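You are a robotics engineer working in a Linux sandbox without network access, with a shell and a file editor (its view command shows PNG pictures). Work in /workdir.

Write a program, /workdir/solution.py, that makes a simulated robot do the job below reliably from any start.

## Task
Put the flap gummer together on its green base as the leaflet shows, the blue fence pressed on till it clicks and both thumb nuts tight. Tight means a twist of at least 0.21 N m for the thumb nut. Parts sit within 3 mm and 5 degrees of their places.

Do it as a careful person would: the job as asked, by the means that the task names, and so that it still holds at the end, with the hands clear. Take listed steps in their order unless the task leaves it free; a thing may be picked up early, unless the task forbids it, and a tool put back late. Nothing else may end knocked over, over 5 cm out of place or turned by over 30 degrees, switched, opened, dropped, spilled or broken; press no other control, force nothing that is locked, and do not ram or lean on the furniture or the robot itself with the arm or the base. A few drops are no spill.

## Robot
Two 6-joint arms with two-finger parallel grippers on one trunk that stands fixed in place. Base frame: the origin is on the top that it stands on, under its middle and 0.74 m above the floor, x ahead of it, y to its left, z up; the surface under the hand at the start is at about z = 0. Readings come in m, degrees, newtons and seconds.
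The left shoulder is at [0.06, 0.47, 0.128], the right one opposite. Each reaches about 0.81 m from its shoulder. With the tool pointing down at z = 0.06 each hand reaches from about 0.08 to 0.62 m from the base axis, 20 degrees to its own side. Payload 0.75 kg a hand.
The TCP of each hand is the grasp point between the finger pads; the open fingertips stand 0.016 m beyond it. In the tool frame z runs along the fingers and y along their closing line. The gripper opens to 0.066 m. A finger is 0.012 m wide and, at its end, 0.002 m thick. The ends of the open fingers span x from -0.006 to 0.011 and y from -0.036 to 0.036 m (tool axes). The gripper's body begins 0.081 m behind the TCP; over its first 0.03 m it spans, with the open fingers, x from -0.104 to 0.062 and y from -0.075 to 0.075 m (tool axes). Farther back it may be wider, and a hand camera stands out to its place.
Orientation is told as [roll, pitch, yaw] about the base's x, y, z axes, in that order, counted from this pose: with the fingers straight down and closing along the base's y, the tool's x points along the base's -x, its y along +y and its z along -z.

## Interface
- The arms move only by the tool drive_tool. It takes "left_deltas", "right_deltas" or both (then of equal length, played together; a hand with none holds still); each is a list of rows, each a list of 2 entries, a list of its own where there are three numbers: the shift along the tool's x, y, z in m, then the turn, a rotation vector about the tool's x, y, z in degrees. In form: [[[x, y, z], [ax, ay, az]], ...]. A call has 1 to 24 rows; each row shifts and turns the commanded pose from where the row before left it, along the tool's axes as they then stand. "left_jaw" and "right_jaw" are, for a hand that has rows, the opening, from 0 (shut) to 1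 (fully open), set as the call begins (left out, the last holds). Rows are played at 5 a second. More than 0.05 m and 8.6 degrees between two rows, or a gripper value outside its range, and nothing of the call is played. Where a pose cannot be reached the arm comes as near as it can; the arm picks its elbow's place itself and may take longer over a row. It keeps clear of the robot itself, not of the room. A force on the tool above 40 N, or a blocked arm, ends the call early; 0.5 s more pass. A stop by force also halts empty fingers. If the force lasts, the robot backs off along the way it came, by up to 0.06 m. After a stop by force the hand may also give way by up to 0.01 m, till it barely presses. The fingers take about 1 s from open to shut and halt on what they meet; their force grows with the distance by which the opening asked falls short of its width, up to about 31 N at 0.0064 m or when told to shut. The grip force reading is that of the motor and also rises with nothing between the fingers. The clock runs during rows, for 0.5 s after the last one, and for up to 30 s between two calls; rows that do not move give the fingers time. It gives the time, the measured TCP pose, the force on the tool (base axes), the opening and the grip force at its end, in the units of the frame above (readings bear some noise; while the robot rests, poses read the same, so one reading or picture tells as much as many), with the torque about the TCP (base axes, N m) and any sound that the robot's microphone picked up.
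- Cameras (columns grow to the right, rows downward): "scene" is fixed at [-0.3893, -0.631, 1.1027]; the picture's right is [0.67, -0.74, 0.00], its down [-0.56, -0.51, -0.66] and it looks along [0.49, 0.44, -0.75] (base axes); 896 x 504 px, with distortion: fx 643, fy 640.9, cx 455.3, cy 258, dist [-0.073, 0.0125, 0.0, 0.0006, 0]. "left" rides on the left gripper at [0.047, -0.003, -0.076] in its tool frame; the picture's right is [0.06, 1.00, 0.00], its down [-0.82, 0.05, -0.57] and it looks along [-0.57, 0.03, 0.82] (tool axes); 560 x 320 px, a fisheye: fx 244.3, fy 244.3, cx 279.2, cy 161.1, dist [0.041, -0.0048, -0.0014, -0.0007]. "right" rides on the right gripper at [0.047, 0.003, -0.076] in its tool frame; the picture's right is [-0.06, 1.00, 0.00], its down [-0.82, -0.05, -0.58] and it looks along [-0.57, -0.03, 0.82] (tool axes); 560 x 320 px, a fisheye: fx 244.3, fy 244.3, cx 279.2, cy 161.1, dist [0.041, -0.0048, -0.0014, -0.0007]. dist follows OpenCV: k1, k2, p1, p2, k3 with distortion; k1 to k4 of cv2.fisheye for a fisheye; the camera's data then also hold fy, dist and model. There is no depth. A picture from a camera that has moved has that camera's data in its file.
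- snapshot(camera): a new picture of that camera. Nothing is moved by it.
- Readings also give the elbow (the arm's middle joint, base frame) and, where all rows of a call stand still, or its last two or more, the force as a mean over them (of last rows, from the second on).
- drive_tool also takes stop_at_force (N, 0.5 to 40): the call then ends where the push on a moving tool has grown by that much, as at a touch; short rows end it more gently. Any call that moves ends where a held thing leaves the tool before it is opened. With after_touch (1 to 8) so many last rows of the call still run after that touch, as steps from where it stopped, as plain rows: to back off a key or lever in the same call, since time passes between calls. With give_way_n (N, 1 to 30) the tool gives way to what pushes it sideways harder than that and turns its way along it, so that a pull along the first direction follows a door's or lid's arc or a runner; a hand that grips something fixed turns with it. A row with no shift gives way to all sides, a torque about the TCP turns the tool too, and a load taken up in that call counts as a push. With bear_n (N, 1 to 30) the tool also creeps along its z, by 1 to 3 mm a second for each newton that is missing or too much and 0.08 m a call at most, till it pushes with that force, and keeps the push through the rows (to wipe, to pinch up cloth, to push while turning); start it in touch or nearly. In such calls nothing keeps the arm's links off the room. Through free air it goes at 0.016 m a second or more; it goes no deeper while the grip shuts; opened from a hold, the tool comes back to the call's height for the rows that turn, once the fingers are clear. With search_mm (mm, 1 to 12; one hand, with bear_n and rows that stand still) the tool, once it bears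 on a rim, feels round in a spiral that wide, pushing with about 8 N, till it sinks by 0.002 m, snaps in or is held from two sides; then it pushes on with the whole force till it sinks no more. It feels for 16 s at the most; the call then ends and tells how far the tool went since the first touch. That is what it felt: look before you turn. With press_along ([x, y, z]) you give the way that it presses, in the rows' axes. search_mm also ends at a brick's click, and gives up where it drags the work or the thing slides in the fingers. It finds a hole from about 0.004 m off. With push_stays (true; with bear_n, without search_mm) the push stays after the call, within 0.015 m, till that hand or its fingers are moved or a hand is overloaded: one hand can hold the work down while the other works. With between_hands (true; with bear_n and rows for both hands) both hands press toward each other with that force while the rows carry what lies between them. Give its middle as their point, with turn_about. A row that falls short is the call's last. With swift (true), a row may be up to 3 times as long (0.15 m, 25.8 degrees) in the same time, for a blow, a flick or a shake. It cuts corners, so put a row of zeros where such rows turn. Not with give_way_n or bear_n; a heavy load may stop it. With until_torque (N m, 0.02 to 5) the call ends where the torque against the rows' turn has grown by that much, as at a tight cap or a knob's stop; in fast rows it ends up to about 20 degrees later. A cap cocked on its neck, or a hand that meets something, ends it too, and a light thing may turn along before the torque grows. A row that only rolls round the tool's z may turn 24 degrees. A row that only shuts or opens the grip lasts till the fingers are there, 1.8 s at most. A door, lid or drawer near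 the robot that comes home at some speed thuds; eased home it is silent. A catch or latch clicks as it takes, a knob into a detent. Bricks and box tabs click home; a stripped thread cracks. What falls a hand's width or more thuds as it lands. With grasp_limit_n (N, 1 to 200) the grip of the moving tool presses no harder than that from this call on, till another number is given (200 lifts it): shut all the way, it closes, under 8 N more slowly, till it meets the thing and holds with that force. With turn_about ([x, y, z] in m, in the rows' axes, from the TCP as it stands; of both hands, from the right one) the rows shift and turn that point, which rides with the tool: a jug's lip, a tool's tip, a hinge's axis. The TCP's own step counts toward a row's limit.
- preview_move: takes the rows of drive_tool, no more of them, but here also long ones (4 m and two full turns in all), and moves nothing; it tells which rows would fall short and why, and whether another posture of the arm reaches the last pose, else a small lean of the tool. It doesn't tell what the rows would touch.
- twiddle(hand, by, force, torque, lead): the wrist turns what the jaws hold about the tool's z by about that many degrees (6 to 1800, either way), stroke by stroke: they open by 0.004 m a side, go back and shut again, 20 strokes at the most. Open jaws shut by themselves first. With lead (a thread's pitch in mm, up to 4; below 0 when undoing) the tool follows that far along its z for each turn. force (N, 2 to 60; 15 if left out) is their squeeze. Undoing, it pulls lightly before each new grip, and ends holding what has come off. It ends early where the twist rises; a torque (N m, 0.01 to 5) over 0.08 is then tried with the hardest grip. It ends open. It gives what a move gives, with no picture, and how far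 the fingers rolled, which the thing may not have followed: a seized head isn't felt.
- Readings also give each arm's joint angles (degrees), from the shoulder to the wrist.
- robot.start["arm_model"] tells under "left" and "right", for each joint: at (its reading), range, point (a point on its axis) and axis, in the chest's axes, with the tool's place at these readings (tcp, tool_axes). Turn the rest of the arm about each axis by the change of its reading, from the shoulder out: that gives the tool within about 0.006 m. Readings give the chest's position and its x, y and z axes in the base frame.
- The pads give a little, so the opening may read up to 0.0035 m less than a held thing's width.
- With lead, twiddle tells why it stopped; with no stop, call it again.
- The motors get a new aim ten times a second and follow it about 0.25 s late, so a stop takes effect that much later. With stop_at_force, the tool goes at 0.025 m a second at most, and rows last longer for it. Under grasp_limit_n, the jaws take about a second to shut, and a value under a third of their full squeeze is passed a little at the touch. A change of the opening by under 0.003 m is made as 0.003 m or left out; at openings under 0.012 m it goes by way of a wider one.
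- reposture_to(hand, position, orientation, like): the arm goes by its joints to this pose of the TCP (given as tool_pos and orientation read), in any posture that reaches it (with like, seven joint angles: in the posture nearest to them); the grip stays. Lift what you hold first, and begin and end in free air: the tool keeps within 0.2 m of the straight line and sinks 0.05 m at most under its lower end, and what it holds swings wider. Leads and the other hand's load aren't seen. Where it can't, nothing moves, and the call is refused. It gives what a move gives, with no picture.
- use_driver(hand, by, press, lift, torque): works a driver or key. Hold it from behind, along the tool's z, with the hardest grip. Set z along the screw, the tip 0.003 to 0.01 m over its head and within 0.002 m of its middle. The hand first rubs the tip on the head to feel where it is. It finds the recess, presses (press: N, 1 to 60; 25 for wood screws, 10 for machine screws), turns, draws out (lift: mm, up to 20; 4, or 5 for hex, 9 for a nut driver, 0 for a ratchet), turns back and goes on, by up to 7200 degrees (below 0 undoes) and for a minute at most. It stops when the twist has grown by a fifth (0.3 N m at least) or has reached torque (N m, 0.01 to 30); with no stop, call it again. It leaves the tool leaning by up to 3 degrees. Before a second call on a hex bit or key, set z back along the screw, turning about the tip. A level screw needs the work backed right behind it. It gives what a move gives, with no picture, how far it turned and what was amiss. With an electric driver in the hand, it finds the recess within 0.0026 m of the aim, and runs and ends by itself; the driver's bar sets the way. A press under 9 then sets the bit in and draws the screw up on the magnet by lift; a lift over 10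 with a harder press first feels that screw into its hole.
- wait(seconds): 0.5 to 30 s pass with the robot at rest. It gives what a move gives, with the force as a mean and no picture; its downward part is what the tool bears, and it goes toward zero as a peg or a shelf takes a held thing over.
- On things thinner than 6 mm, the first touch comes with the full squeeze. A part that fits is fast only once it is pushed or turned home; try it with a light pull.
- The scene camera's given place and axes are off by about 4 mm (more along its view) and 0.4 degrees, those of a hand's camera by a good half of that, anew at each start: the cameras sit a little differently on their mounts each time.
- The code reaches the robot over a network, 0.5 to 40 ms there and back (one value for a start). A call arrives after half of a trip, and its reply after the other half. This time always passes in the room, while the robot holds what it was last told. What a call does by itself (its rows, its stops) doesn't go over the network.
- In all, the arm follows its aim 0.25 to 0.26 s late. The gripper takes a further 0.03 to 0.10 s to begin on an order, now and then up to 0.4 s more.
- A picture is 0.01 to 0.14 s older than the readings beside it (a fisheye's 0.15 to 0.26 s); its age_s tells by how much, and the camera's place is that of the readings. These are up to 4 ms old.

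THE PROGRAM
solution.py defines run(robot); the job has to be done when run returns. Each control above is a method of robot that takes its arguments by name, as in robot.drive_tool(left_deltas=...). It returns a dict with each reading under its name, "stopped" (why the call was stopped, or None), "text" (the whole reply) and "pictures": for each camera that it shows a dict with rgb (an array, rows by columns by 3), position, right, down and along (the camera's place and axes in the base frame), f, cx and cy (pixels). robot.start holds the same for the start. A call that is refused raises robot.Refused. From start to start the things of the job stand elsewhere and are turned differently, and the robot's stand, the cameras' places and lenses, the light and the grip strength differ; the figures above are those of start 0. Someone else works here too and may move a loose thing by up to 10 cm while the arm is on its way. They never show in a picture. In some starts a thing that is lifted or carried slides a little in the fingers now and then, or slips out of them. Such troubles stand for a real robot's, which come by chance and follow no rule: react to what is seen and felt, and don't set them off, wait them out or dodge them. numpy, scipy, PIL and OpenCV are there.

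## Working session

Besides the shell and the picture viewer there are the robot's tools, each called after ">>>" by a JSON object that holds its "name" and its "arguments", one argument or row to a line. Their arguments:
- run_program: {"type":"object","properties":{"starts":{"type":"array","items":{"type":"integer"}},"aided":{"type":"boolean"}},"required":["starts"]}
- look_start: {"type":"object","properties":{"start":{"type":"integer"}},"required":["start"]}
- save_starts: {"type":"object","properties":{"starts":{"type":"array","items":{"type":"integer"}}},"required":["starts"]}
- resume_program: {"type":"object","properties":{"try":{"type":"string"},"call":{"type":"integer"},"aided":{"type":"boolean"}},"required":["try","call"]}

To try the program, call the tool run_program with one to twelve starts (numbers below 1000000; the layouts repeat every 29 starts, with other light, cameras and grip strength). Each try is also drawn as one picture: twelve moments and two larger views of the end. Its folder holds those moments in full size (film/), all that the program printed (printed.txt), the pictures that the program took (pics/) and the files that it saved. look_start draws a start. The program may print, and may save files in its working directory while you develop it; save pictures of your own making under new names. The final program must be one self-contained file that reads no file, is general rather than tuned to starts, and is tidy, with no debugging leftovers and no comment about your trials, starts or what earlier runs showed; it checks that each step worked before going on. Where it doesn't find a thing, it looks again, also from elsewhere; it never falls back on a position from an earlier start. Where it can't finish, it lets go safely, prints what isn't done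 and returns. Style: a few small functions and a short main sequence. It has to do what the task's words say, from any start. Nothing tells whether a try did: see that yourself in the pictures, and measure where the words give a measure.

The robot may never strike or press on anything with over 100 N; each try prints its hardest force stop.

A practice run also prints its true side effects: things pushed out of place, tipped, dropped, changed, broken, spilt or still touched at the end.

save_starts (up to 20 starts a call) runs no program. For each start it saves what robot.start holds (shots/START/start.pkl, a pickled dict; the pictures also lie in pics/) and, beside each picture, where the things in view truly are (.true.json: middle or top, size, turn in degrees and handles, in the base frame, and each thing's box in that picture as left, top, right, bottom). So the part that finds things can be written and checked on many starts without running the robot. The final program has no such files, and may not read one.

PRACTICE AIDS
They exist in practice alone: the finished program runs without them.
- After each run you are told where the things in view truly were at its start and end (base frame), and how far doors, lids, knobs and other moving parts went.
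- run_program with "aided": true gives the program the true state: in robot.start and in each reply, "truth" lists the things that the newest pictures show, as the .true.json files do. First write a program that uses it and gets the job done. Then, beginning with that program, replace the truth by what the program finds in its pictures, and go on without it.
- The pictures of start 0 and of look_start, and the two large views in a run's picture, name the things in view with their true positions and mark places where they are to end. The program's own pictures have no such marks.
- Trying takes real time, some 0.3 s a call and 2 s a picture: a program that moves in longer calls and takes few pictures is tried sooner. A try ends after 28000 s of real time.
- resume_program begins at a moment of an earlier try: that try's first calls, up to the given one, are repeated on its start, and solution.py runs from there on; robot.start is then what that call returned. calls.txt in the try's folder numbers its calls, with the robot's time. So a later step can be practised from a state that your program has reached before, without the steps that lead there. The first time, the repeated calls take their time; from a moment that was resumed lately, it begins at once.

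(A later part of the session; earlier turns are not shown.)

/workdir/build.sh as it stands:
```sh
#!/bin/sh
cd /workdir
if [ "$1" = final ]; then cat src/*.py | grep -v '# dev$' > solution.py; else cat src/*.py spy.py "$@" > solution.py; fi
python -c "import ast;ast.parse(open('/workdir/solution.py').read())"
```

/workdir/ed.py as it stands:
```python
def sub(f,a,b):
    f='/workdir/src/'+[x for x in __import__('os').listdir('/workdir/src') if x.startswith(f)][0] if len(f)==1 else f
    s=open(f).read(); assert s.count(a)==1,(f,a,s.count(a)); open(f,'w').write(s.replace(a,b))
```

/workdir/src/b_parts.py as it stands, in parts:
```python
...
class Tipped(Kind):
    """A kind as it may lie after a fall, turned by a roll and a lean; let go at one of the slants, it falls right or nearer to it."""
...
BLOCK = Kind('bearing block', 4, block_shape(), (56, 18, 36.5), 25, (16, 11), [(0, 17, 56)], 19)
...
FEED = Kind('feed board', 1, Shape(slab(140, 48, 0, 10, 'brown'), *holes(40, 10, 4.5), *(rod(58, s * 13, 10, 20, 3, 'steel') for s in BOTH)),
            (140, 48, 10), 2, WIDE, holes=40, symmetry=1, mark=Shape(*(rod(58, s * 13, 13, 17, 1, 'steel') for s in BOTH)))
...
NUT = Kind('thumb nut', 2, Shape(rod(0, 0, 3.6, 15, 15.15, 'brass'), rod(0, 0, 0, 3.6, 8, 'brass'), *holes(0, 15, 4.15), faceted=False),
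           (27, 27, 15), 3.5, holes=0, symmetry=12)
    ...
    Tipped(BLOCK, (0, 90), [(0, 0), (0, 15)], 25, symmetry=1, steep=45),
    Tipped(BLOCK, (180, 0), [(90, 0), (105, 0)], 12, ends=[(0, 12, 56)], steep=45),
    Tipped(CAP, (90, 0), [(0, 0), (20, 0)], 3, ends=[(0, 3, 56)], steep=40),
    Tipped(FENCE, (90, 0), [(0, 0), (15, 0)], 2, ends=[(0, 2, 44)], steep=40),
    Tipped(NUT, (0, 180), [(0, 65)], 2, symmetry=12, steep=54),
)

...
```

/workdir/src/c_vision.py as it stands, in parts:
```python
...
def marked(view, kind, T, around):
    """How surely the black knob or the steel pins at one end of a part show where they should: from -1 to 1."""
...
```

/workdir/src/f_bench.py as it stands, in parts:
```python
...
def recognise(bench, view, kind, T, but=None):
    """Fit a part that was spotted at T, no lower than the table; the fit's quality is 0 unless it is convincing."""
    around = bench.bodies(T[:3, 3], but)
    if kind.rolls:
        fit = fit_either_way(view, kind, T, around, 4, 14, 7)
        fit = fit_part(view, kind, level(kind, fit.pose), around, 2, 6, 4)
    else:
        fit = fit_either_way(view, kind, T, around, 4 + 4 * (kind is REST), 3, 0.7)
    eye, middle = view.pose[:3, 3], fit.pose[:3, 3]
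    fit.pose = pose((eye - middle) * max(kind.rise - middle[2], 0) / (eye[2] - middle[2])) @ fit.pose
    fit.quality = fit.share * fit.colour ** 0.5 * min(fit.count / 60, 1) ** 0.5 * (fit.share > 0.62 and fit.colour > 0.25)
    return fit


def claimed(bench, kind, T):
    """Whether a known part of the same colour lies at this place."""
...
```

```bash
cd /workdir && cat src/h_handling.py
```

```text
# ---------------------------------------------------------------- handling

def holds(arm):
    return arm.part is not None and -5 * MM < arm.width - arm.span < 3 * MM


def pinched(held, grip):
    """The pose in the hand nearest to held that the fingers allow: they centre a part and turn it square to them."""
    return step(vector(held @ grip) * [1, 0, 1, 0, 1, 0]) @ inv(grip)


def follow(bench, arm, part, planned, fitter):
    """Look at a lying part and bring its pose up to date. A poor fit will do if it only bears out the last one."""
    kind, view, around = part.kind, arm.look(), bench.bodies(part.middle, part)
    for slide in (3, 8):
        fit = fitter(view, kind, part.pose, around, slide, slide, 0.7 + 2 * kind.rolls)
        say('   follow %.2f %.2f %d' % (fit.share, fit.colour, fit.count), inv(part.pose) @ fit.pose)  # dev
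        clear, coloured = fit.share > 0.55, fit.colour > 0.2
        if fit.count > 20 and ((clear or coloured and fit.share > 0.35) if alike(part.pose, fit.pose, 3, 4) else clear and coloured):
            part.pose = level(kind, fit.pose)
            if alike(planned, part.pose, 16, 10):
                return
            raise Trouble(f'the {kind.name} has been moved')
    bench.forget(part)
    raise Trouble(f'the {kind.name} is not where it was')


def check_attitude(bench, view, part):
    """See from close by which way up a part lies."""
    fits = {kind: recognise(bench, view, kind, part.pose, part) for kind in part.kind.upright.attitudes}
    kind = max(fits, key=lambda kind: fits[kind].quality + 0.1 * (kind is part.kind))
    say('   attitudes', [round(float(fit.quality), 2) for fit in fits.values()])  # dev
    if kind is not part.kind:
        bench.parts[bench.parts.index(part)] = Part(kind, level(kind, fits[kind].pose))
        raise Trouble(f'the {kind.name} lies another way up')


def lift(bench, arm):
    """Raise the hand till it is free, with its part drawn out from behind any leaflet and off any post."""
    rise = LIFT
    if arm.part:
        dots = apply(arm.tool @ arm.held, arm.part.shape.dots)
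        for leaflet in bench.room.leaflets:
            behind, along, _ = apply(inv(leaflet.pose), dots).T
            overlap = np.max((STAND.high[1] + 0.025 - abs(along)) * (behind > 5 * MM))
            if overlap > 0.015:
                say('   from behind the leaflet', overlap)  # dev
                out = raised(arm.tool, 0.015)
                arm.glide(out, learn=False)
                arm.glide(pose(leaflet.pose[:3, 1] * np.sign(along.mean()) * overlap) @ out, learn=False)
        if clearance(dots[None], 0, [Thing(POSTS, bench.base)])[0] < 0:
            rise = max(POSTS.high[2] + 0.015 - dots[:, 2].min(), LIFT)
    arm.glide(raised(arm.tool, rise), pace=12 * MM, learn=False, hold=1)


def pick(bench, move):
    arm, part, kind = move.arm, move.part, move.part.kind
    planned, turn, arm.grip, arm.span = part.pose, kind.turns[move.turn], kind.grips[move.grip], kind.widths[move.grip]
    bench.travel(arm, arm.inverse(raised(part.pose @ turn @ arm.grip, LIFT)), jaw=opening(arm.span))
    follow(bench, arm, part, planned, fit_either_way)
    way = arm.inverse(np.array([raised(part.pose @ turn @ arm.grip, height) for height in (0, LIFT)]))
    if arm.clearance(way, arm.width, bench.room.things).min() < -5 * MM:
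        raise Trouble(f'there is no room to take the {kind.name} that way')
    for height in (24 * MM, 5 * MM):
        arm.glide(raised(part.pose @ turn @ arm.grip, height), pace=7 * MM, hold=1)
        follow(bench, arm, part, planned, fit_part)
    grasp = part.pose @ turn @ arm.grip
    upright = inv(grasp) @ flat(*grasp[:3, 3])
    arm.trim(grasp @ upright, upright, 1.2 * MM)
    for _ in range(3):
        if abs(arm.tool[2, 3] - grasp[2, 3]) > 1.2 * MM:
            arm.dip(arm.tool[2, 3] - grasp[2, 3], learn=True)
    say('   grasp miss', inv(arm.tool) @ grasp)  # dev
    arm.play(hold=2, jaw=0)
    arm.part, arm.held = part, pinched(inv(arm.tool) @ part.pose @ turn, arm.grip)
    say('   width %.1f' % (arm.width / MM), arm.held @ arm.grip)  # dev
    if not holds(arm):
        raise arm.setback(f'the fingers missed the {kind.name}')
    lift(bench, arm)
    check_hold(bench, arm, arm.look(), 1.5)


def check_hold(bench, arm, view, doubt=0.6):
    """See how the part sits in the fingers; it may have slid."""
    if not holds(arm):
        raise Trouble(f'the {arm.part.kind.name} has slipped out')
    held = pinched(arm.held, arm.grip)
    body, around = [(arm.part.shape, arm.tool @ held)], bench.bodies(arm.tool[:3, 3])
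    fit = fit_pose(view, body, seen_from(held, spread([doubt, 0.3, doubt], [0.3, doubt, 0.3])), around, coarse=False)
    say('   held %.2f %d' % (fit.share, fit.count), inv(arm.tool) @ fit.pose @ arm.grip)  # dev
    if fit.share < 0.75:
        wide = fit_pose(view, body, seen_from(held, spread([4, 0.4, 4], [0.4, 6, 0.4])), around)
        if wide.share > max(fit.share + 0.2, 0.55) and wide.count > 1.3 * fit.count:
            say('   held WIDE %.2f %d' % (wide.share, wide.count), inv(arm.tool) @ wide.pose @ arm.grip)  # dev
            fit = wide
    arm.held = inv(arm.tool) @ fit.pose


def withdraw(arm, opening, rise):
    """Open the fingers and draw them straight up."""
    start = arm.tool
    arm.play(hold=2, jaw=opening)
    say('   opened', inv(start) @ arm.tool, arm.reply[arm.side + '_grasp_force'])  # dev
    arm.glide(raised(start, 0.02), pace=5 * MM, learn=False)
    arm.glide(raised(start, rise), pace=15 * MM, learn=False, hold=1)


def release(arm, rise):
    """Ease off, let go and draw back. Gives the part."""
    arm.steer([arm.q])
    part, arm.part = arm.part, None
    part.pose = level(part.kind, arm.tool @ arm.held)
    withdraw(arm, arm.span + (6 if part.kind.rolls else 9) * MM, rise)
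    return part


def height(arm, goal):
    """How high the held part is over a goal."""
    return (arm.tool @ arm.held - goal)[2, 3]


def lower(arm, goal, force):
    """Take the held part straight down toward a goal, till it bears on something."""
    aim = height(arm, goal)
    while arm.push < force and aim > -10 * MM:
        aim = max(aim - 12 * MM, min(aim - 2.5 * MM, -1 * MM))
        arm.glide(raised(goal @ inv(arm.held), aim), pace=4.5 * MM, learn=False)
        say('   lowered %.0f' % (aim / MM), inv(goal) @ arm.tool @ arm.held, brief(arm.reply, arm.side))  # dev


def put_down(bench, arm, goal):
    bench.travel(arm, arm.inverse(raised(goal @ inv(arm.held), LIFT)))
    check_hold(bench, arm, arm.look())
    arm.glide(raised(goal @ inv(arm.held), 10 * MM))
    lower(arm, raised(goal, 1.5 * MM), 5)
    part = release(arm, LIFT)
    if part.kind in TIPPED:
        bench.forget(part)


def rake(bench, move):
    """Set the fingertips down behind a part and push it along; it has to be looked for afterwards."""
    arm, part, shift = move.arm, move.part, move.goal @ inv(move.part.pose)
    bench.travel(arm, arm.inverse(raised(move.rake, LIFT)), jaw=0.7 * part.kind.face[1])
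    arm.glide(raised(move.rake, 12 * MM), hold=1)
    arm.held = inv(move.rake) @ part.pose
    lower(arm, part.pose, 4)
    start = raised(arm.tool, 2 * MM)
    say('   rake from', inv(move.rake) @ arm.tool, brief(arm.reply, arm.side))  # dev
    part.pose = move.goal
    bench.forget(part)
    arm.glide(start, learn=False)
    arm.glide(shift @ start, pace=5 * MM, learn=False)
    say('   raked', inv(shift @ start) @ arm.tool, brief(arm.reply, arm.side))  # dev
    arm.glide(pose(-8 * MM * unit(shift[:3, 3])) @ raised(arm.tool, 5 * MM), learn=False)
    lift(bench, arm)


def view_of_base(bench, arm, view, base, around):
    fit = fit_base(bench, view, base, seen_from(inv(arm.tool) @ base, spread(2, 0.25)), around)
    say('   base %.2f %d' % (fit.share, fit.count), inv(base) @ fit.pose)  # dev
    return fit


def line_up(bench, arm, entry, base):
    """Bring the held part just over the pose entry on the base; gives the base's pose as seen from there."""
    above = 5 * MM
    for _ in range(5):
        view = arm.look()
        check_hold(bench, arm, view)
        fit = view_of_base(bench, arm, view, base, [(arm.part.shape, arm.tool @ arm.held)])
        if fit.share < 0.45:
            raise arm.setback('the base does not show as it should')
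        base = fit.pose
        miss = vector(inv(base @ entry) @ arm.tool @ arm.held)
        say('  over entry', step(miss))  # dev
        if 1.5 * MM < miss[2] < 9 * MM and norm(miss[:2]) < 4 * MM and norm(miss[3:5]) < 1.6 * DEG:
            break
        above += 3 * MM * (miss[2] < 1.5 * MM)
        arm.glide(raised(base @ entry @ inv(arm.held), max(above, 0.15 * miss[2])), pace=6 * MM, hold=1)
    arm.trim(base @ entry, arm.held, 0.9 * MM)
    return base


def slide_home(arm, goal):
    """Slide the held part down its guides, feeling for the way where it catches. Gives whether it got there."""
    felt = 0
    for catches in range(7):
        lower(arm, goal, 7)
        if height(arm, goal) < (1.3, 2.0, 3.0)[min(felt, 2)] * MM:
            return True
        felt += height(arm, goal) < 4 * MM
        if catches % 3 < 2:
            arm.bear(6, 4, search_mm=3 + catches % 3)
        else:
            aside = flat(yaw=2.4 * catches)[:3, 0] * 1.5 * MM
            arm.glide(pose(aside) @ raised(goal @ inv(arm.held), height(arm, goal) + 4 * MM), learn=False)
            arm.dip(7 * MM)
        say('  caught', catches, inv(goal) @ arm.tool @ arm.held, brief(arm.reply, arm.side))  # dev
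    return False


def click_home(arm, goal):
    """Push the fence down its pins till it clicks; where the board tips outward under it, push back. Gives whether it did."""
    arm.sounds.clear()
    back = 0
    for depth in np.arange(0, 19, 2.5) * MM:
        _, aside, above = (inv(goal) @ arm.tool @ arm.held)[:3, 3]
        if arm.heard('snap') or arm.push > (19 if above < 3.5 * MM else 6) or abs(aside) > 4 * MM:
            break
        back = np.clip(back + aside + 0.3 * MM, 0.7 * MM, 3 * MM)
        arm.glide(goal @ flat(0, -back, -depth) @ inv(arm.held), pace=0.03, learn=False, hold=1)
        say('   pushed %.0f' % (depth / MM), inv(goal) @ arm.tool @ arm.held, brief(arm.reply, arm.side))  # dev
    arm.steer([arm.q], hold=1)
    return arm.heard('snap')


def engage(bench, arm, seat, place):
    """Set the held part on its guides and slide it down them."""
    base, entry = bench.base, raised(place, seat.entry)
    for _ in range(3):
        base = line_up(bench, arm, entry, base)
        arm.dip(height(arm, base @ entry) + min(6 * MM, seat.entry - seat.stop))
        say('  dipped', inv(base @ entry) @ arm.tool @ arm.held, brief(arm.reply, arm.side))  # dev
        if (click_home if seat.kind is FENCE else slide_home)(arm, base @ place @ seat.aim):
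            return
        arm.glide(raised(base @ entry @ inv(arm.held), 20 * MM), pace=5 * MM, learn=False, hold=1)
    raise arm.setback(f'the {seat.kind.name} does not go onto its guides')


def inspect(bench, arm, part, seat):
    """Look at a part that was let go on its seat, and bring its pose up to date. Gives whether it sits right."""
    view, place = arm.look(), raised(seat.pose, seat.stop * (seat.kind is NUT))
    base = view_of_base(bench, arm, view, bench.base, [(part.shape, bench.base @ place)])
    fit = fit_part(view, part.kind, base.pose @ place, bench.built(base.pose), 2, 2, 2)
    miss = vector(inv(base.pose @ place) @ fit.pose)
    say('  check base %.2f part %.2f %.2f %d' % (base.share, fit.share, fit.colour, fit.count), step(miss))  # dev
    if fit.share > 0.5:
        part.pose = bench.base @ inv(base.pose) @ fit.pose
    if base.share > 0.7:
        arm.note(view, base)
        bench.base = calibrate(bench.arms, bench.base)
    down = miss[2] < (1.2 if part.kind is PAN else 3) * MM and abs(miss[4]) < 3.5 * DEG
    return fit.share * fit.colour ** 0.5 > 0.3 and norm(miss[:2]) < 2.4 * MM and down


def insert(bench, move):
    arm, seat = move.arm, move.seat
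    bench.travel(arm, arm.inverse(raised(move.goal @ inv(arm.held), seat.hover)))
    engage(bench, arm, seat, inv(bench.base) @ move.goal)
    release(arm, seat.hover)
    for _ in range(3):
        if inspect(bench, arm, move.part, seat):
            move.part.seat = seat
            return
        arm.glide(raised(arm.tool, 0.02), hold=1, jaw=0.066)
    raise Trouble(f'the {seat.kind.name} does not sit right')


def fill(bench, seat):
    """Carry the next part on the way to filling a seat. Gives whether it is filled."""
    for kind, near in [*bench.lost.items(), (seat.kind, bench.base[:3, 3])]:
        if missing(bench, kind) and (kind in bench.lost or not bench.loose(kind)):
            search(bench, kind, near)
            bench.lost.pop(kind, None)
    move = next_move(bench, seat)
    if move.part is None:
        bench.forget(bench.loose(seat.kind)[0])
        raise Trouble(f'no hand can take the {seat.kind.name}')
    say(f'MOVE {move.part.kind.name} {move.arm.side} score {move.score:.1f} {"seat" if move.seat else "relay" if move.rake is None else "rake"} grip', (move.part.kind.grips[move.grip] if move.rake is None else inv(move.part.pose) @ move.rake) @ DOWN, 'from', move.part.pose, 'to', move.goal)  # dev
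    if move.rake is not None:
        rake(bench, move)
    elif move.seat:
        pick(bench, move)
        insert(bench, move)
    else:
        pick(bench, move)
        put_down(bench, move.arm, move.goal)
    return bench.filled(seat)


# ---------------------------------------------------------------- thumb nuts

STROKE = 140 * DEG
ROUND_NUT = NUT.widths[0] + 12 * MM


def take_nut(bench, arm, seat, rise, heights=(0,)):
    """Bring the open fingers round a nut on its stud, by way of some heights, and shut them. Gives how high it stands."""
    for above in heights:
        view = arm.look()
        base = view_of_base(bench, arm, view, bench.base, []).pose
        fit = fit_pose(view, [(NUT.shape, base @ raised(seat.pose, rise))], spread([0.6, 0.6, 3], 0.3), bench.built(base, seat))
        rise = (inv(base @ seat.pose) @ fit.pose)[2, 3]
        aim = raised(flat(*fit.pose[:3, 3], heading(arm.tool @ DOWN)), above + 0.5 * MM) @ NUT.grips[0]
        say('   nut %.2f' % fit.share, inv(base @ seat.pose) @ fit.pose, 'aim', inv(arm.tool) @ aim)  # dev
        if fit.share < 0.4:
            raise Trouble('the thumb nut does not show on its stud')
        if norm(aim[:3, 3] - arm.tool[:3, 3]) > 1.6 * MM:
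            arm.glide(aim, pace=6 * MM, hold=1)
    arm.play(hold=1, jaw=0)
    if abs(arm.width - NUT.widths[0]) > 5 * MM:
        raise Trouble('the fingers missed the thumb nut')
    return rise


def pull_up(arm, idle):
    """Turn the nut on in small steps while it takes more twist, which counts beyond the wrist's friction idle.

    Gives whether it resists, and whether it is tight. Fingers that slip on it creep round it, and can do no more.
    """
    start, twists, most = arm.tool[:2, 3], [0], 0
    for steps in range(12):
        arm.roll(arm.command[5] + 4 * DEG, 5)
        twists.append(arm.twist - idle)
        most, slipping = max(most, np.mean(twists[-2:])), norm(arm.tool[:2, 3] - start) > 3 * MM
        if most > 0.33 or slipping or (steps > 3 and most < 0.1):
            break
    say('  twists', np.round(twists[1:], 2), 'idle %.2f' % idle, 'w', arm.width, 'slip' * bool(slipping), arm.reply[arm.side + '_grasp_force'])  # dev
    return most > 0.1, most > (0.25 if slipping else 0.33)


def run_down(bench, arm, seat, rise):
    """Spin a nut down its thread, stroke by stroke, till it bears."""
    for _ in range(12):
        snug = arm.roll(STROKE, 13, until_torque=0.12)
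        say('  stroke', (arm.read[5] / DEG).round(), arm.twist, arm.width, bool(snug))  # dev
        if snug or arm.width < NUT.widths[0] - 3 * MM:
            break
        arm.play(hold=1, jaw=ROUND_NUT)
        arm.roll(-STROKE, 23)
        rise = take_nut(bench, arm, seat, rise)


def tighten(bench, seat):
    """Take hold of a nut on its stud and pull it up, or first run it down. Gives whether it is tight."""
    tools = bench.base @ seat.pose @ NUT.turns @ NUT.grips[0]
    arm = max(bench.arms, key=lambda arm: ease(arm, tools, LIFT, ROUND_NUT, bench.room.things).max())
    bench.travel(arm, np.r_[arm.inverse(raised(tools[0], 0.05))[:5], -STROKE - 20 * DEG], jaw=ROUND_NUT)
    say(f'MOVE tighten nut {arm.side} score 0 turn')  # dev
    idle = []
    for angle in np.linspace(-STROKE - 15 * DEG, -STROKE, 4):
        arm.roll(angle, 6)
        idle.append(arm.twist)
    rise = take_nut(bench, arm, seat, seat.stop / 2, (0.018, 0, 0))
    snug, tight = pull_up(arm, np.mean(idle))
    if not snug:
        run_down(bench, arm, seat, rise)
    withdraw(arm, ROUND_NUT, LIFT)
    if tight and rise > 3.5 * MM:
        raise Trouble('the thumb nut is stuck short of the tie bar')
    return tight


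# ---------------------------------------------------------------- the job

def recover(bench):
    """After some trouble: raise the hands, and lay down what is still held."""
    for arm in bench.arms:
        if arm.part and not holds(arm):
            arm.part.pose = arm.tool @ arm.held
            bench.forget(arm.part)
            arm.part = None
        if not arm.part:
            arm.play(hold=2, jaw=max(arm.width + 8 * MM, 0.03))
        if arm.tool[2, 3] < 0.19:
            try:
                lift(bench, arm)
            except Trouble:
                arm.steer(np.linspace(arm.q, arm.haven, 9)[1:])
        if arm.part:
            things = bench.obstacles()
            spots, scores = free_spots(bench, arm.part.kind, things, True)
            scores = scores + ease(arm, spots @ inv(arm.held), LIFT, opening(arm.span), things)
            put_down(bench, arm, spots[scores.argmax()])


def insist(bench, work, seat):
    """Repeat some work on a seat till it is done, recovering from each trouble."""
    checkpoint(bench, seat, work)  # dev
    troubles, calm = 0, True
    for _ in range(14):
        try:
            if not calm:
                recover(bench)
            calm = True
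            if work(bench, seat):
                return
        except Trouble as trouble:
            print(trouble)
            troubles, calm = troubles + 1, False
            if troubles == 6:
                break
    raise Trouble(f'giving up on the {seat.kind.name}')


def stand_back(bench):
    """Leave the hands empty and clear of the work."""
    for _ in range(3):
        try:
            recover(bench)
            for arm in bench.arms:
                bench.park(arm)
            return
        except Trouble as trouble:
            print(trouble)


def run(robot):
    bench = Bench(robot)
    steps = [*((fill, seat) for seat in LEAFLET), *((tighten, seat) for seat in LEAFLET if seat.kind is NUT)]
    try:
        find_base(bench)
        survey(bench)
        say('base', bench.base)  # dev
        for arm in bench.arms: say('offsets', (arm.offsets / DEG).round(1))  # dev
        for part in bench.parts: say(part.kind.name, part.pose)  # dev
        while steps:
            insist(bench, *steps[0])
            steps.pop(0)
    except Trouble as trouble:
        print(f'{trouble}; not done:', ', '.join(f'{work.__name__} {seat.kind.name}' for work, seat in steps))
    stand_back(bench)
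```

```bash
cd /workdir && cat spy.py && cat slips.py && timeout 500 python slips.py 2>&1 | tail -70
```

```text
# ---- development only: logs every call
import pickle as _pickle, time as _time, traceback as _tb, io as _io, zlib as _zlib, base64 as _b64
np.set_printoptions(suppress=True, linewidth=200)
SPY = None
STATE = None
CHECK = {}
def say(*items):
    out = []
    for it in items:
        if isinstance(it, np.ndarray) and it.shape == (4, 4):
            v = vector(it); out.append('[%.1f %.1f %.1f | %.1f %.1f %.1f]' % (*(v[:3] / MM), *(v[3:] / DEG)))
        else: out.append(str(it))
    print('%4d' % (len(SPY.log) + SPY.first if SPY else 0), *out)
def brief(r, side):
    extra = {k: v for k, v in r.items() if v is not None and not k.startswith(('chest', 'left', 'right')) and k not in ('text', 't', 'truth', 'pictures')}
    return 'F %s %s' % (r[side + '_contact_force'], extra or '')
STEPS = [*((fill, seat) for seat in LEAFLET), *((tighten, seat) for seat in LEAFLET if seat.kind is NUT)]
def checkpoint(bench, seat, work):
    if SPY is None: return
    r = bench.room
    CHECK[STEPS.index((work, seat))] = dict(call=len(SPY.log) + SPY.first, base=bench.base, lost={k.name: v for k, v in bench.lost.items()},
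        parts=[(p.kind.name, p.pose, LEAFLET.index(p.seat) if p.seat else None) for p in bench.parts],
        arms=[{k: getattr(a, k).copy() if hasattr(getattr(a, k), 'copy') else getattr(a, k) for k in ('offsets', 'sightings', 'command', 'adrift', 'learned', 'mount', 'read', 'width')} for a in bench.arms],
        bare=np.packbits(r.bare), known=np.packbits(r.known), corner=r.corner, sheets=[t.pose for t in r.leaflets])
def restore(robot, st, start):
    robot.start = dict(start, **{k: v for k, v in robot.start.items() if k not in ('pictures', 'arm_model')})
    now = robot.start; robot.start = start
    b = Bench(robot); robot.start = now; r = b.room
    b.base, b.headroom = st['base'], 0.035
    KN = {k.name: k for k in KINDS}
    for name, T, seat in st['parts']:
        b.parts.append(Part(KN[name], T)); b.parts[-1].seat = None if seat is None else LEAFLET[seat]
    for a, d in zip(b.arms, st['arms']):
        a.take(now); a.__dict__.update(d)
    n = r.bare.size
    r.bare = np.unpackbits(st['bare'])[:n].reshape(r.bare.shape) > 0; r.known = np.unpackbits(st['known'])[:n].reshape(r.bare.shape) > 0
    r.corner = st['corner']; r.erase([])
    walls = Shape(box(0, 1000, -3000, 1000, -1000, 2000, 'table'), box(-3000, 1000, 0, 1000, -1000, 2000, 'table'))
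    r.leaflets = [Thing(STAND, T) for T in st['sheets']]
    r.things = [*r.robot, Thing(walls, flat(*r.corner)), *r.leaflets]
    return b
class Spy:
    def __init__(s, robot):
        s.robot, s.start, s.Refused, s.log, s.first = robot, robot.start, robot.Refused, [], 0
    def __getattr__(s, name):
        def call(**kw):
            try:
                r = getattr(s.robot, name)(**kw)
            except s.Refused as e:
                s.log.append((name, kw, 'refused: %s' % e)); print('REFUSED', name, e); raise
            s.log.append((name, kw, r))
            if r.get('stopped') or any('sound' in k or 'heard' in k for k in r): say('!!', name, brief(r, kw.get('hand') or ('left' if 'left_deltas' in kw else 'right')))
            return r
        return call
FITS = []
_fit_pose = fit_pose
def fit_pose(view, bodies, doubt, around=(), coarse=True):
    fit = _fit_pose(view, bodies, doubt, around, coarse)
    if SPY is not None and view.fisheye:
        import sys
        names = {id(k.shape): k.name for k in (*KINDS, BASE)}
        pack = lambda bs: [(names.get(id(s)), T) for s, T in bs]
        f = sys._getframe(1); who = [f.f_code.co_name, f.f_back.f_code.co_name]
        FITS.append(dict(n=getattr(view, 'n', 0), who=who, camera=view.pose, tool=view.hiding[0][1] if view.hiding else None, bodies=pack(bodies), around=pack(around), doubt=doubt, coarse=coarse, pose=fit.pose, share=fit.share, count=fit.count))
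    return fit
_look = Arm.look
def _look2(self):
    v = _look(self); v.n = len(SPY.log) if SPY else 0
    return v
Arm.look = _look2
_run = run
def run(robot):
    global SPY
    SPY = Spy(robot); start = robot.start
    try:
        if STATE:
            st, start, first, last = _pickle.loads(_zlib.decompress(_b64.b64decode(STATE))); SPY.first = st['call']
            resumed(restore(SPY, st, start), first, last)
        else:
            _run(SPY)
    except Exception:
        print(_tb.format_exc())
    finally:
        print(' ' * 1500 + 'cpu', round(_time.process_time()), 'calls', len(SPY.log))
        _pickle.dump((start, SPY.log), open('log.pkl', 'wb')); _pickle.dump(CHECK, open('check.pkl', 'wb')); _pickle.dump(FITS, open('fits.pkl', 'wb'))
def resumed(bench, first, last):
    for work, seat in STEPS[first:last]:
        insist(bench, work, seat)
    stand_back(bench)
import sys,pickle,glob,re,numpy as np
for d in sorted(glob.glob('runs/*/printed.txt')):
    if d.split('/')[1]<(sys.argv[1] if len(sys.argv)>1 else '0'): continue
    txt=open(d).read()
    if 'left the tool' not in txt and 'slipped out' not in txt: continue
    st,log=pickle.load(open(d.replace('printed.txt','log.pkl'),'rb'))
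    L=txt.split('\n'); first=int(L[0].split()[0]) if 'base [' not in txt[:3000] and 'offsets' not in txt else 0
    for i,l in enumerate(L):
        if '!!' in l and 'left the tool' in l:
            n=int(l.split()[0]); mv=[x for x in L[:i] if 'MOVE' in x][-1]; w=int([x for x in L[:i] if ' width ' in x][-1].split()[0])
            if n>len(log): continue
            name=re.search(r'MOVE (.*?) (left|right)',mv); side=name[2]; name=name[1]
            r=log[n-1][2]; r0=log[w-1][2]
            def near(r,p): 
                t=[t for t in r.get('truth') or [] if t['name']==name]
                return min(t,key=lambda t:np.linalg.norm(np.array(t['centre'][:2])-p[:2])) if t else None
            p=np.array(r[side+'_tool_pos']); 
            before=[t['centre'] for t in r0['truth'] if t['name']==name]
            after=[t for t in log[min(n+4,len(log)-1)][2]['truth'] if t['name']==name and min(np.linalg.norm(np.array(t['centre'])-b) for b in before)>0.002]
            print(d.split('/')[1],n,name,'dt %.1f'%(r['t']-r0['t']),'calls',n-w,'from',r0[side+'_tool_pos'],'tool',p,[(t['centre'],t['tilt']) for t in after], r.get('heard'))
016_start12 102 bearing block dt 2.0 calls 1 from [0.4173, -0.0924, 0.0403] tool [ 0.4178 -0.0926  0.0867] [] None
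016_start12 402 bearing block dt 2.0 calls 1 from [0.2214, -0.1859, 0.0395] tool [ 0.2206 -0.1867  0.0974] [([0.217, -0.194, 0.018], 0)] None
017_start1 573 thumb nut dt 5.7 calls 3 from [0.1194, -0.1054, 0.0271] tool [ 0.2162 -0.0608  0.0788] [([0.219, -0.048, 0.008], 0)] None
017_start22 121 bearing block dt 1.7 calls 1 from [0.1151, 0.2067, 0.0363] tool [0.1173 0.2068 0.0957] [([0.1, 0.173, 0.018], 0)] None
017_start22 265 feed board dt 4.3 calls 3 from [0.4024, 0.5584, 0.0201] tool [0.394  0.3417 0.1695] [([0.392, 0.386, 0.01], 0)] None
020_start5 68 paste pan dt 1.9 calls 1 from [0.1375, 0.2843, 0.0284] tool [0.1369 0.2838 0.0913] [([0.127, 0.287, 0.011], 0)] None
023_start15 584 tie bar dt 4.2 calls 3 from [0.4672, 0.1518, 0.016] tool [0.4165 0.1515 0.1637] [([0.453, 0.162, 0.005], 0)] None
025_start21 471 rubber roller dt 1.6 calls 1 from [0.6055, 0.4306, 0.0255] tool [0.6051 0.4307 0.0764] [([0.623, 0.428, 0.018], 55)] None
025_start23 234 gumming roller dt 1.5 calls 1 from [0.3146, 0.2266, 0.0308] tool [0.3129 0.2271 0.0798] [([0.313, 0.228, 0.019], 23)] None
025_start24 406 bearing block dt 4.9 calls 4 from [0.1887, -0.0055, 0.0418] tool [0.3102 0.093  0.1935] [([0.256, 0.021, 0.09], 90)] None
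025_start25 109 paste pan dt 1.7 calls 1 from [0.4325, 0.2483, 0.0297] tool [0.433  0.2486 0.0899] [([0.435, 0.238, 0.011], 0)] None
025_start25 367 bearing block dt 1.9 calls 1 from [0.4398, 0.0232, 0.0458] tool [0.4402 0.0227 0.091 ] [([0.455, 0.034, 0.018], 0)] None
037_start65 485 rubber roller dt 1.8 calls 1 from [0.1344, 0.0073, 0.0254] tool [0.1352 0.0063 0.0863] [([0.122, 0.002, 0.018], 39)] None
037_start65 657 thumb nut dt 1.6 calls 1 from [0.4695, -0.1855, 0.0202] tool [ 0.4706 -0.1852  0.076 ] [] None
037_start69 132 paste pan dt 7.5 calls 4 from [0.4073, 0.4584, 0.027] tool [0.3113 0.0185 0.1214] [([0.306, 0.054, 0.028], 7)] thud
037_start69 430 bearing block dt 6.2 calls 4 from [0.3986, -0.1429, 0.0405] tool [ 0.1965 -0.0008  0.0952] [([0.171, 0.004, 0.018], 0)] None
037_start69 519 rubber roller dt 1.7 calls 1 from [0.6325, 0.3599, 0.0276] tool [0.6337 0.3595 0.0908] [([0.655, 0.369, 0.018], 75)] None
038_start70 680 thumb nut dt 1.9 calls 1 from [0.4131, -0.067, 0.0158] tool [ 0.4126 -0.067   0.0768] [] None
038_start71 198 gumming roller dt 1.9 calls 1 from [0.1137, 0.2052, 0.0279] tool [0.115  0.2063 0.086 ] [([0.087, 0.199, 0.019], 74)] None
038_start71 603 tie bar dt 2.1 calls 1 from [0.4532, 0.1912, 0.0174] tool [0.453  0.1906 0.0797] [] None
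038_start72 181 bearing block dt 1.8 calls 1 from [0.1568, 0.0234, 0.0429] tool [0.1579 0.022  0.0948] [([0.156, 0.028, 0.018], 0)] None
038_start77 259 feed board dt 6.8 calls 4 from [0.4004, 0.5214, 0.0207] tool [0.3028 0.1923 0.1815] [([0.341, 0.226, 0.013], 4)] None
038_start77 416 bearing block dt 5.9 calls 4 from [0.1915, 0.0271, 0.0383] tool [0.2432 0.0902 0.1721] [([0.198, 0.044, 0.025], 13)] None
038_start82 377 bearing block dt 8.5 calls 6 from [0.4829, -0.202, 0.0389] tool [ 0.1882 -0.0441  0.099 ] [([0.179, -0.042, 0.018], 0)] None
038_start85 241 feed board dt 6.6 calls 4 from [0.6323, 0.3993, 0.0188] tool [0.5492 0.3831 0.2   ] [([0.459, 0.389, 0.006], 175)] thud
043_start87 168 bearing block dt 1.8 calls 1 from [0.1933, -0.214, 0.0388] tool [ 0.1928 -0.2149  0.079 ] [] None
043_start87 695 tie bar dt 1.6 calls 1 from [0.4974, 0.1034, 0.0191] tool [0.4968 0.1031 0.076 ] [] None
043_start89 237 feed board dt 7.3 calls 4 from [0.346, 0.6643, 0.0189] tool [0.2447 0.2162 0.1284] [([0.141, 0.246, 0.006], 175)] thud
043_start92 594 tie bar dt 1.6 calls 1 from [0.4628, 0.2201, 0.0187] tool [0.4627 0.2204 0.0807] [([0.497, 0.22, 0.013], 120)] None
043_start94 390 bearing block dt 1.8 calls 1 from [0.4112, -0.0904, 0.0451] tool [ 0.4115 -0.0905  0.1074] [([0.402, -0.089, 0.018], 0)] None
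```

```bash
cd /workdir && cat tatt.py show.py resume.py why.py bad.sh ed.py
```

```text
"""attitude qualities at the first close look of each pick"""
from show import *
import os
class B:
    def bodies(s,*a): return s.around
rows=[]
for d in sorted(sum((glob.glob('runs/'+p+'*') for p in sys.argv[1:]),[])):
    if not os.path.exists(d+'/fits.pkl'): continue
    R=Run(d[5:]); seen=set(); txt=open(d+'/printed.txt').read().split('\n')
    firsts=[int([x for x in txt[i+1:i+6] if 'follow' in x][0].split()[0]) for i,l in enumerate(txt) if ' MOVE ' in l and any('follow' in x for x in txt[i+1:i+3])]
    for n in firsts:
        f=R.at(n)[-1]; kind=KN[f['bodies'][0][0]]
        if len(kind.attitudes)<2 or f['share']<.5: continue
        b=B(); b.around=R.bodies(f,'around'); v=R.view(n); T=level(kind,f['pose'])
        q=[recognise(b,v,k,T).quality for k in kind.attitudes]; rows.append((kind.name,d[5:],n,q))
for name in sorted({r[0] for r in rows}):
    r=sorted([r for r in rows if r[0]==name],key=lambda r:r[3][0]-max(r[3][1:]))
    print(name,len(r),'median',np.median([x[3] for x in r],0).round(2),' '.join('%s:%s@%d'%(np.round(x[3],2),x[1][-2:],x[2]) for x in r[:6]))
from dev import *
SH={k.name:k.shape for k in (*KINDS,BASE)}
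class Run:
    def __init__(s,run):
        d=f'/workdir/runs/{run}'; s.start,s.log=pickle.load(open(d+'/log.pkl','rb')); s.fits=pickle.load(open(d+'/fits.pkl','rb'))
    def at(s,n): return [f for f in s.fits if f['n']==n]
    def view(s,n):
        name,kw,r=s.log[n-1]; side=kw['camera']; f=s.at(n)[0]
        w=next(l[2][side+'_width'] for l in s.log[n-2::-1] if isinstance(l[2],dict) and side+'_width' in l[2])
        v=View(r['pictures'][side],f['camera'],[(finger_shape(w),f['tool'])]); v.tool=f['tool']; v.truth=r.get('truth'); v.width=w; return v
    def bodies(s,f,key='bodies',fitted=False):
        M=f['pose']@inv(f['bodies'][0][1]) if fitted else np.eye(4)
        return [(SH[n],M@T) for n,T in f[key]]
    def refit(s,f,v=None):
        return fit_pose(v or s.view(f['n']),s.bodies(f),f['doubt'],s.bodies(f,'around'),f['coarse'])
    def picture(s,n,k=2.5,refit=False):
        v=s.view(n); best={}
        for f in s.at(n):
            if refit:
                g=s.refit(f,v); print(n,f['who'],f['bodies'][0][0],'%.2f %d -> %.2f %d'%(f['share'],f['count'],g.share,g.count),(vector(inv(f['pose'])@g.pose)*[1e3,1e3,1e3,57.3,57.3,57.3]).round(1)); f=dict(f,pose=g.pose,share=g.share)
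            key=f['bodies'][0][0]
            if key not in best or f['share']>best[key]['share']+.1: best[key]=f
        im=cv2.resize((200*v.image[...,::-1].clip(0,1.35)**.7).astype(np.uint8),None,fx=k,fy=k,interpolation=cv2.INTER_CUBIC)
        for f,c in zip(best.values(),[(0,0,255),(255,255,0),(255,0,255)]*9):
            for p in (Edges(v,s.bodies(f,fitted=True),s.bodies(f,'around'),gap=2.5,most=3000).pixels+.5)*k-.5: cv2.circle(im,tuple((p*16).round().astype(int)),12,c,-1,cv2.LINE_AA,4)
        im=cv2.rotate(im,cv2.ROTATE_180); cv2.putText(im,str(n),(8,24),0,.8,(0,255,255),2); return im
if __name__=='__main__':
    a=sys.argv[1:]; refit='r' in a; crop='c' in a; a=[x for x in a if x not in 'rc']
    ims=[]
    for x in a:
        if '_' in x: R=Run(x); ck=pickle.load(open(f'/workdir/runs/{x}/check.pkl','rb')); first=0 if 0 in ck or not ck else min(c['call'] for c in ck.values()); continue
        im=R.picture(int(x)-first,3 if crop else 1.7,refit); ims.append(cv2.resize(im[250:850,480:1200],None,fx=.8,fy=.8) if crop else im)
    mont(ims,'/workdir/v/a.png',3 if crop else 2)
"""resume.py RUN FIRST [LAST] [extra.py]: builds a solution.py that goes on from a checkpoint"""
import sys,pickle,glob,zlib,base64,os
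d=f'/workdir/runs/{sys.argv[1]}'; first=int(sys.argv[2]); last=int(sys.argv[3]) if len(sys.argv)>3 else 99
st=pickle.load(open(d+'/check.pkl','rb'))[first]; start=pickle.load(open(d+'/log.pkl','rb'))[0]
for p in start['pictures'].values(): p['rgb']=p['rgb']//8*8
open('/workdir/state.py','w').write('STATE = %r\n'%base64.b64encode(zlib.compress(pickle.dumps((st,start,first,last)))))
os.system('/workdir/build.sh state.py '+' '.join(sys.argv[4:]))
print('try',os.path.basename(d),'call',st['call'],os.path.getsize('/workdir/solution.py'))
"""why.py RUN step: why planning is hard"""
import sys,pickle
exec(open('/workdir/solution.py').read())
class R: Refused=Exception
def load(run,k):
    start,log=pickle.load(open(f'/workdir/runs/{run}/log.pkl','rb')); st=pickle.load(open(f'/workdir/runs/{run}/check.pkl','rb'))[k]
    r=R(); r.start=[x[2] for x in log[:st['call']] if x[0]=='drive_tool'][-1]
    return restore(r,st,start),start
def chart(b,name='v/a.png'):
    im=np.dstack([b.room.bare*120+60]*3).astype(np.uint8)
    for t,c in [(t,(0,0,255)) for t in b.room.things]+[(Thing(BASE.shape,b.base),(0,200,0))]+[(p,(255,150,0)) for p in b.lying()]:
        m=clearance((b.room.cells+0.015*UP)[:,:,None],0,[t])<0.004
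        im[m]=(im[m]*.4+np.array(c)*.6)
    im=cv2.resize(im.transpose(1,0,2)[::-1,::-1],None,fx=3,fy=3,interpolation=cv2.INTER_NEAREST); cv2.imwrite(name,im)
if __name__=='__main__':
    b,start=load(sys.argv[1],int(sys.argv[2])); seat=STEPS[int(sys.argv[2])][1]
    print('corner',b.room.corner,'sheets',[(t.pose[:2,3].round(3),round(heading(t.pose)/DEG)) for t in b.room.things[len(b.room.robot)+1:]])
    for part in b.loose(seat.kind):
        say(part.kind.name,part.pose)
        things=b.obstacles(part)
        for arm in b.arms:
            f=lambda th:(picking(arm,part.kind,part.pose[None],th)+part.kind.merit).max()
            print(arm.side,(arm.offsets/DEG).round(1),'all %.1f none %.1f'%(f(things),f(things[:1])))
            if np.isfinite(f(things[:1])):
              for i,t in enumerate(things[1:]):
                s=f([things[0],t])
                if s<f(things[:1])-1: print('   blocked by',i,getattr(getattr(t,'kind',None),'name',None),t.pose[:3,3].round(3),'%.1f'%s)
    chart(b)
#!/bin/sh
# only the lines of ins.py that show something out of the ordinary
python /workdir/ins.py "$@" | python -c "
import sys,re
for l in sys.stdin:
    l=l.rstrip()
    odd=l.startswith('==') or '***' in l or l.count(' S ')>2 or l.count(' d(')>1 or l.count('| base')>1 or 'WIDE' in l or 'rake' in l or l.count('^')>4 or (' fenc ' in l and 'seat' in l and 'snap' not in l) or re.search(r' -[1-9]\d\.\d (seat|relay)',l) or ('tigh' in l and 'slip' in l) or ('seat' in l and '| base' not in l)
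    if odd: print(l[:260])
"
def sub(f,a,b):
    f='/workdir/src/'+[x for x in __import__('os').listdir('/workdir/src') if x.startswith(f)][0] if len(f)==1 else f
    s=open(f).read(); assert s.count(a)==1,(f,a,s.count(a)); open(f,'w').write(s.replace(a,b))
```

```bash
cd /workdir && python - <<'E'
from ed import sub
sub('b', """    Tipped(BLOCK, (180, 0), [(90, 0), (105, 0)], 12, ends=[(0, 12, 56)], steep=45),
""", "")
sub('b', """    Tipped(NUT, (0, 180), [(0, 65)], 2, symmetry=12, steep=54),
""", "")
sub('f', """ * (fit.share > 0.62 and fit.colour > 0.25)
    return fit
""", """ * (fit.share > 0.62 and fit.colour > 0.25)
    if kind is FEED and fit.quality:
        fit.quality *= 1 + 0.4 * marked(view, kind, fit.pose, around)
    return fit
""")
E
./build.sh && timeout 550 python tatt.py 043_ 038_start85 038_start7 2>&1 | tail
```

```text
bearing block 79 median [0.73 0.   0.  ] [0.7  0.   0.66]:79@403 [0.73 0.   0.65]:83@381 [0.71 0.   0.56]:93@394 [0.8  0.   0.65]:94@400 [0.72 0.   0.58]:87@474 [0.73 0.   0.51]:72@424
bearing cap 37 median [0.88 0.6 ] [0.82 0.82]:70@494 [0.93 0.82]:93@478 [0.82 0.7 ]:71@561 [0.84 0.73]:94@518 [0.71 0.57]:83@521 [0.94 0.8 ]:92@522
feed board 24 median [0.82 0.76] [0.6  0.81]:85@322 [0.85 0.95]:89@247 [0.55 0.63]:85@279 [0.81 0.87]:85@301 [0.79 0.82]:72@289 [0.82 0.84]:85@253
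paper fence 39 median [0.95 0.59] [0.85 0.8 ]:70@344 [0.98 0.81]:88@283 [0.94 0.77]:83@295 [0.97 0.8 ]:71@304 [0.95 0.78]:77@352 [0.97 0.79]:85@543
tie bar 19 median [0.95 0.  ] [0.39 0.57]:92@611 [0. 0.]:91@611 [0.95 0.62]:92@586 [0.9 0. ]:77@621 [0.93 0.  ]:93@567 [0.94 0.  ]:87@705
```

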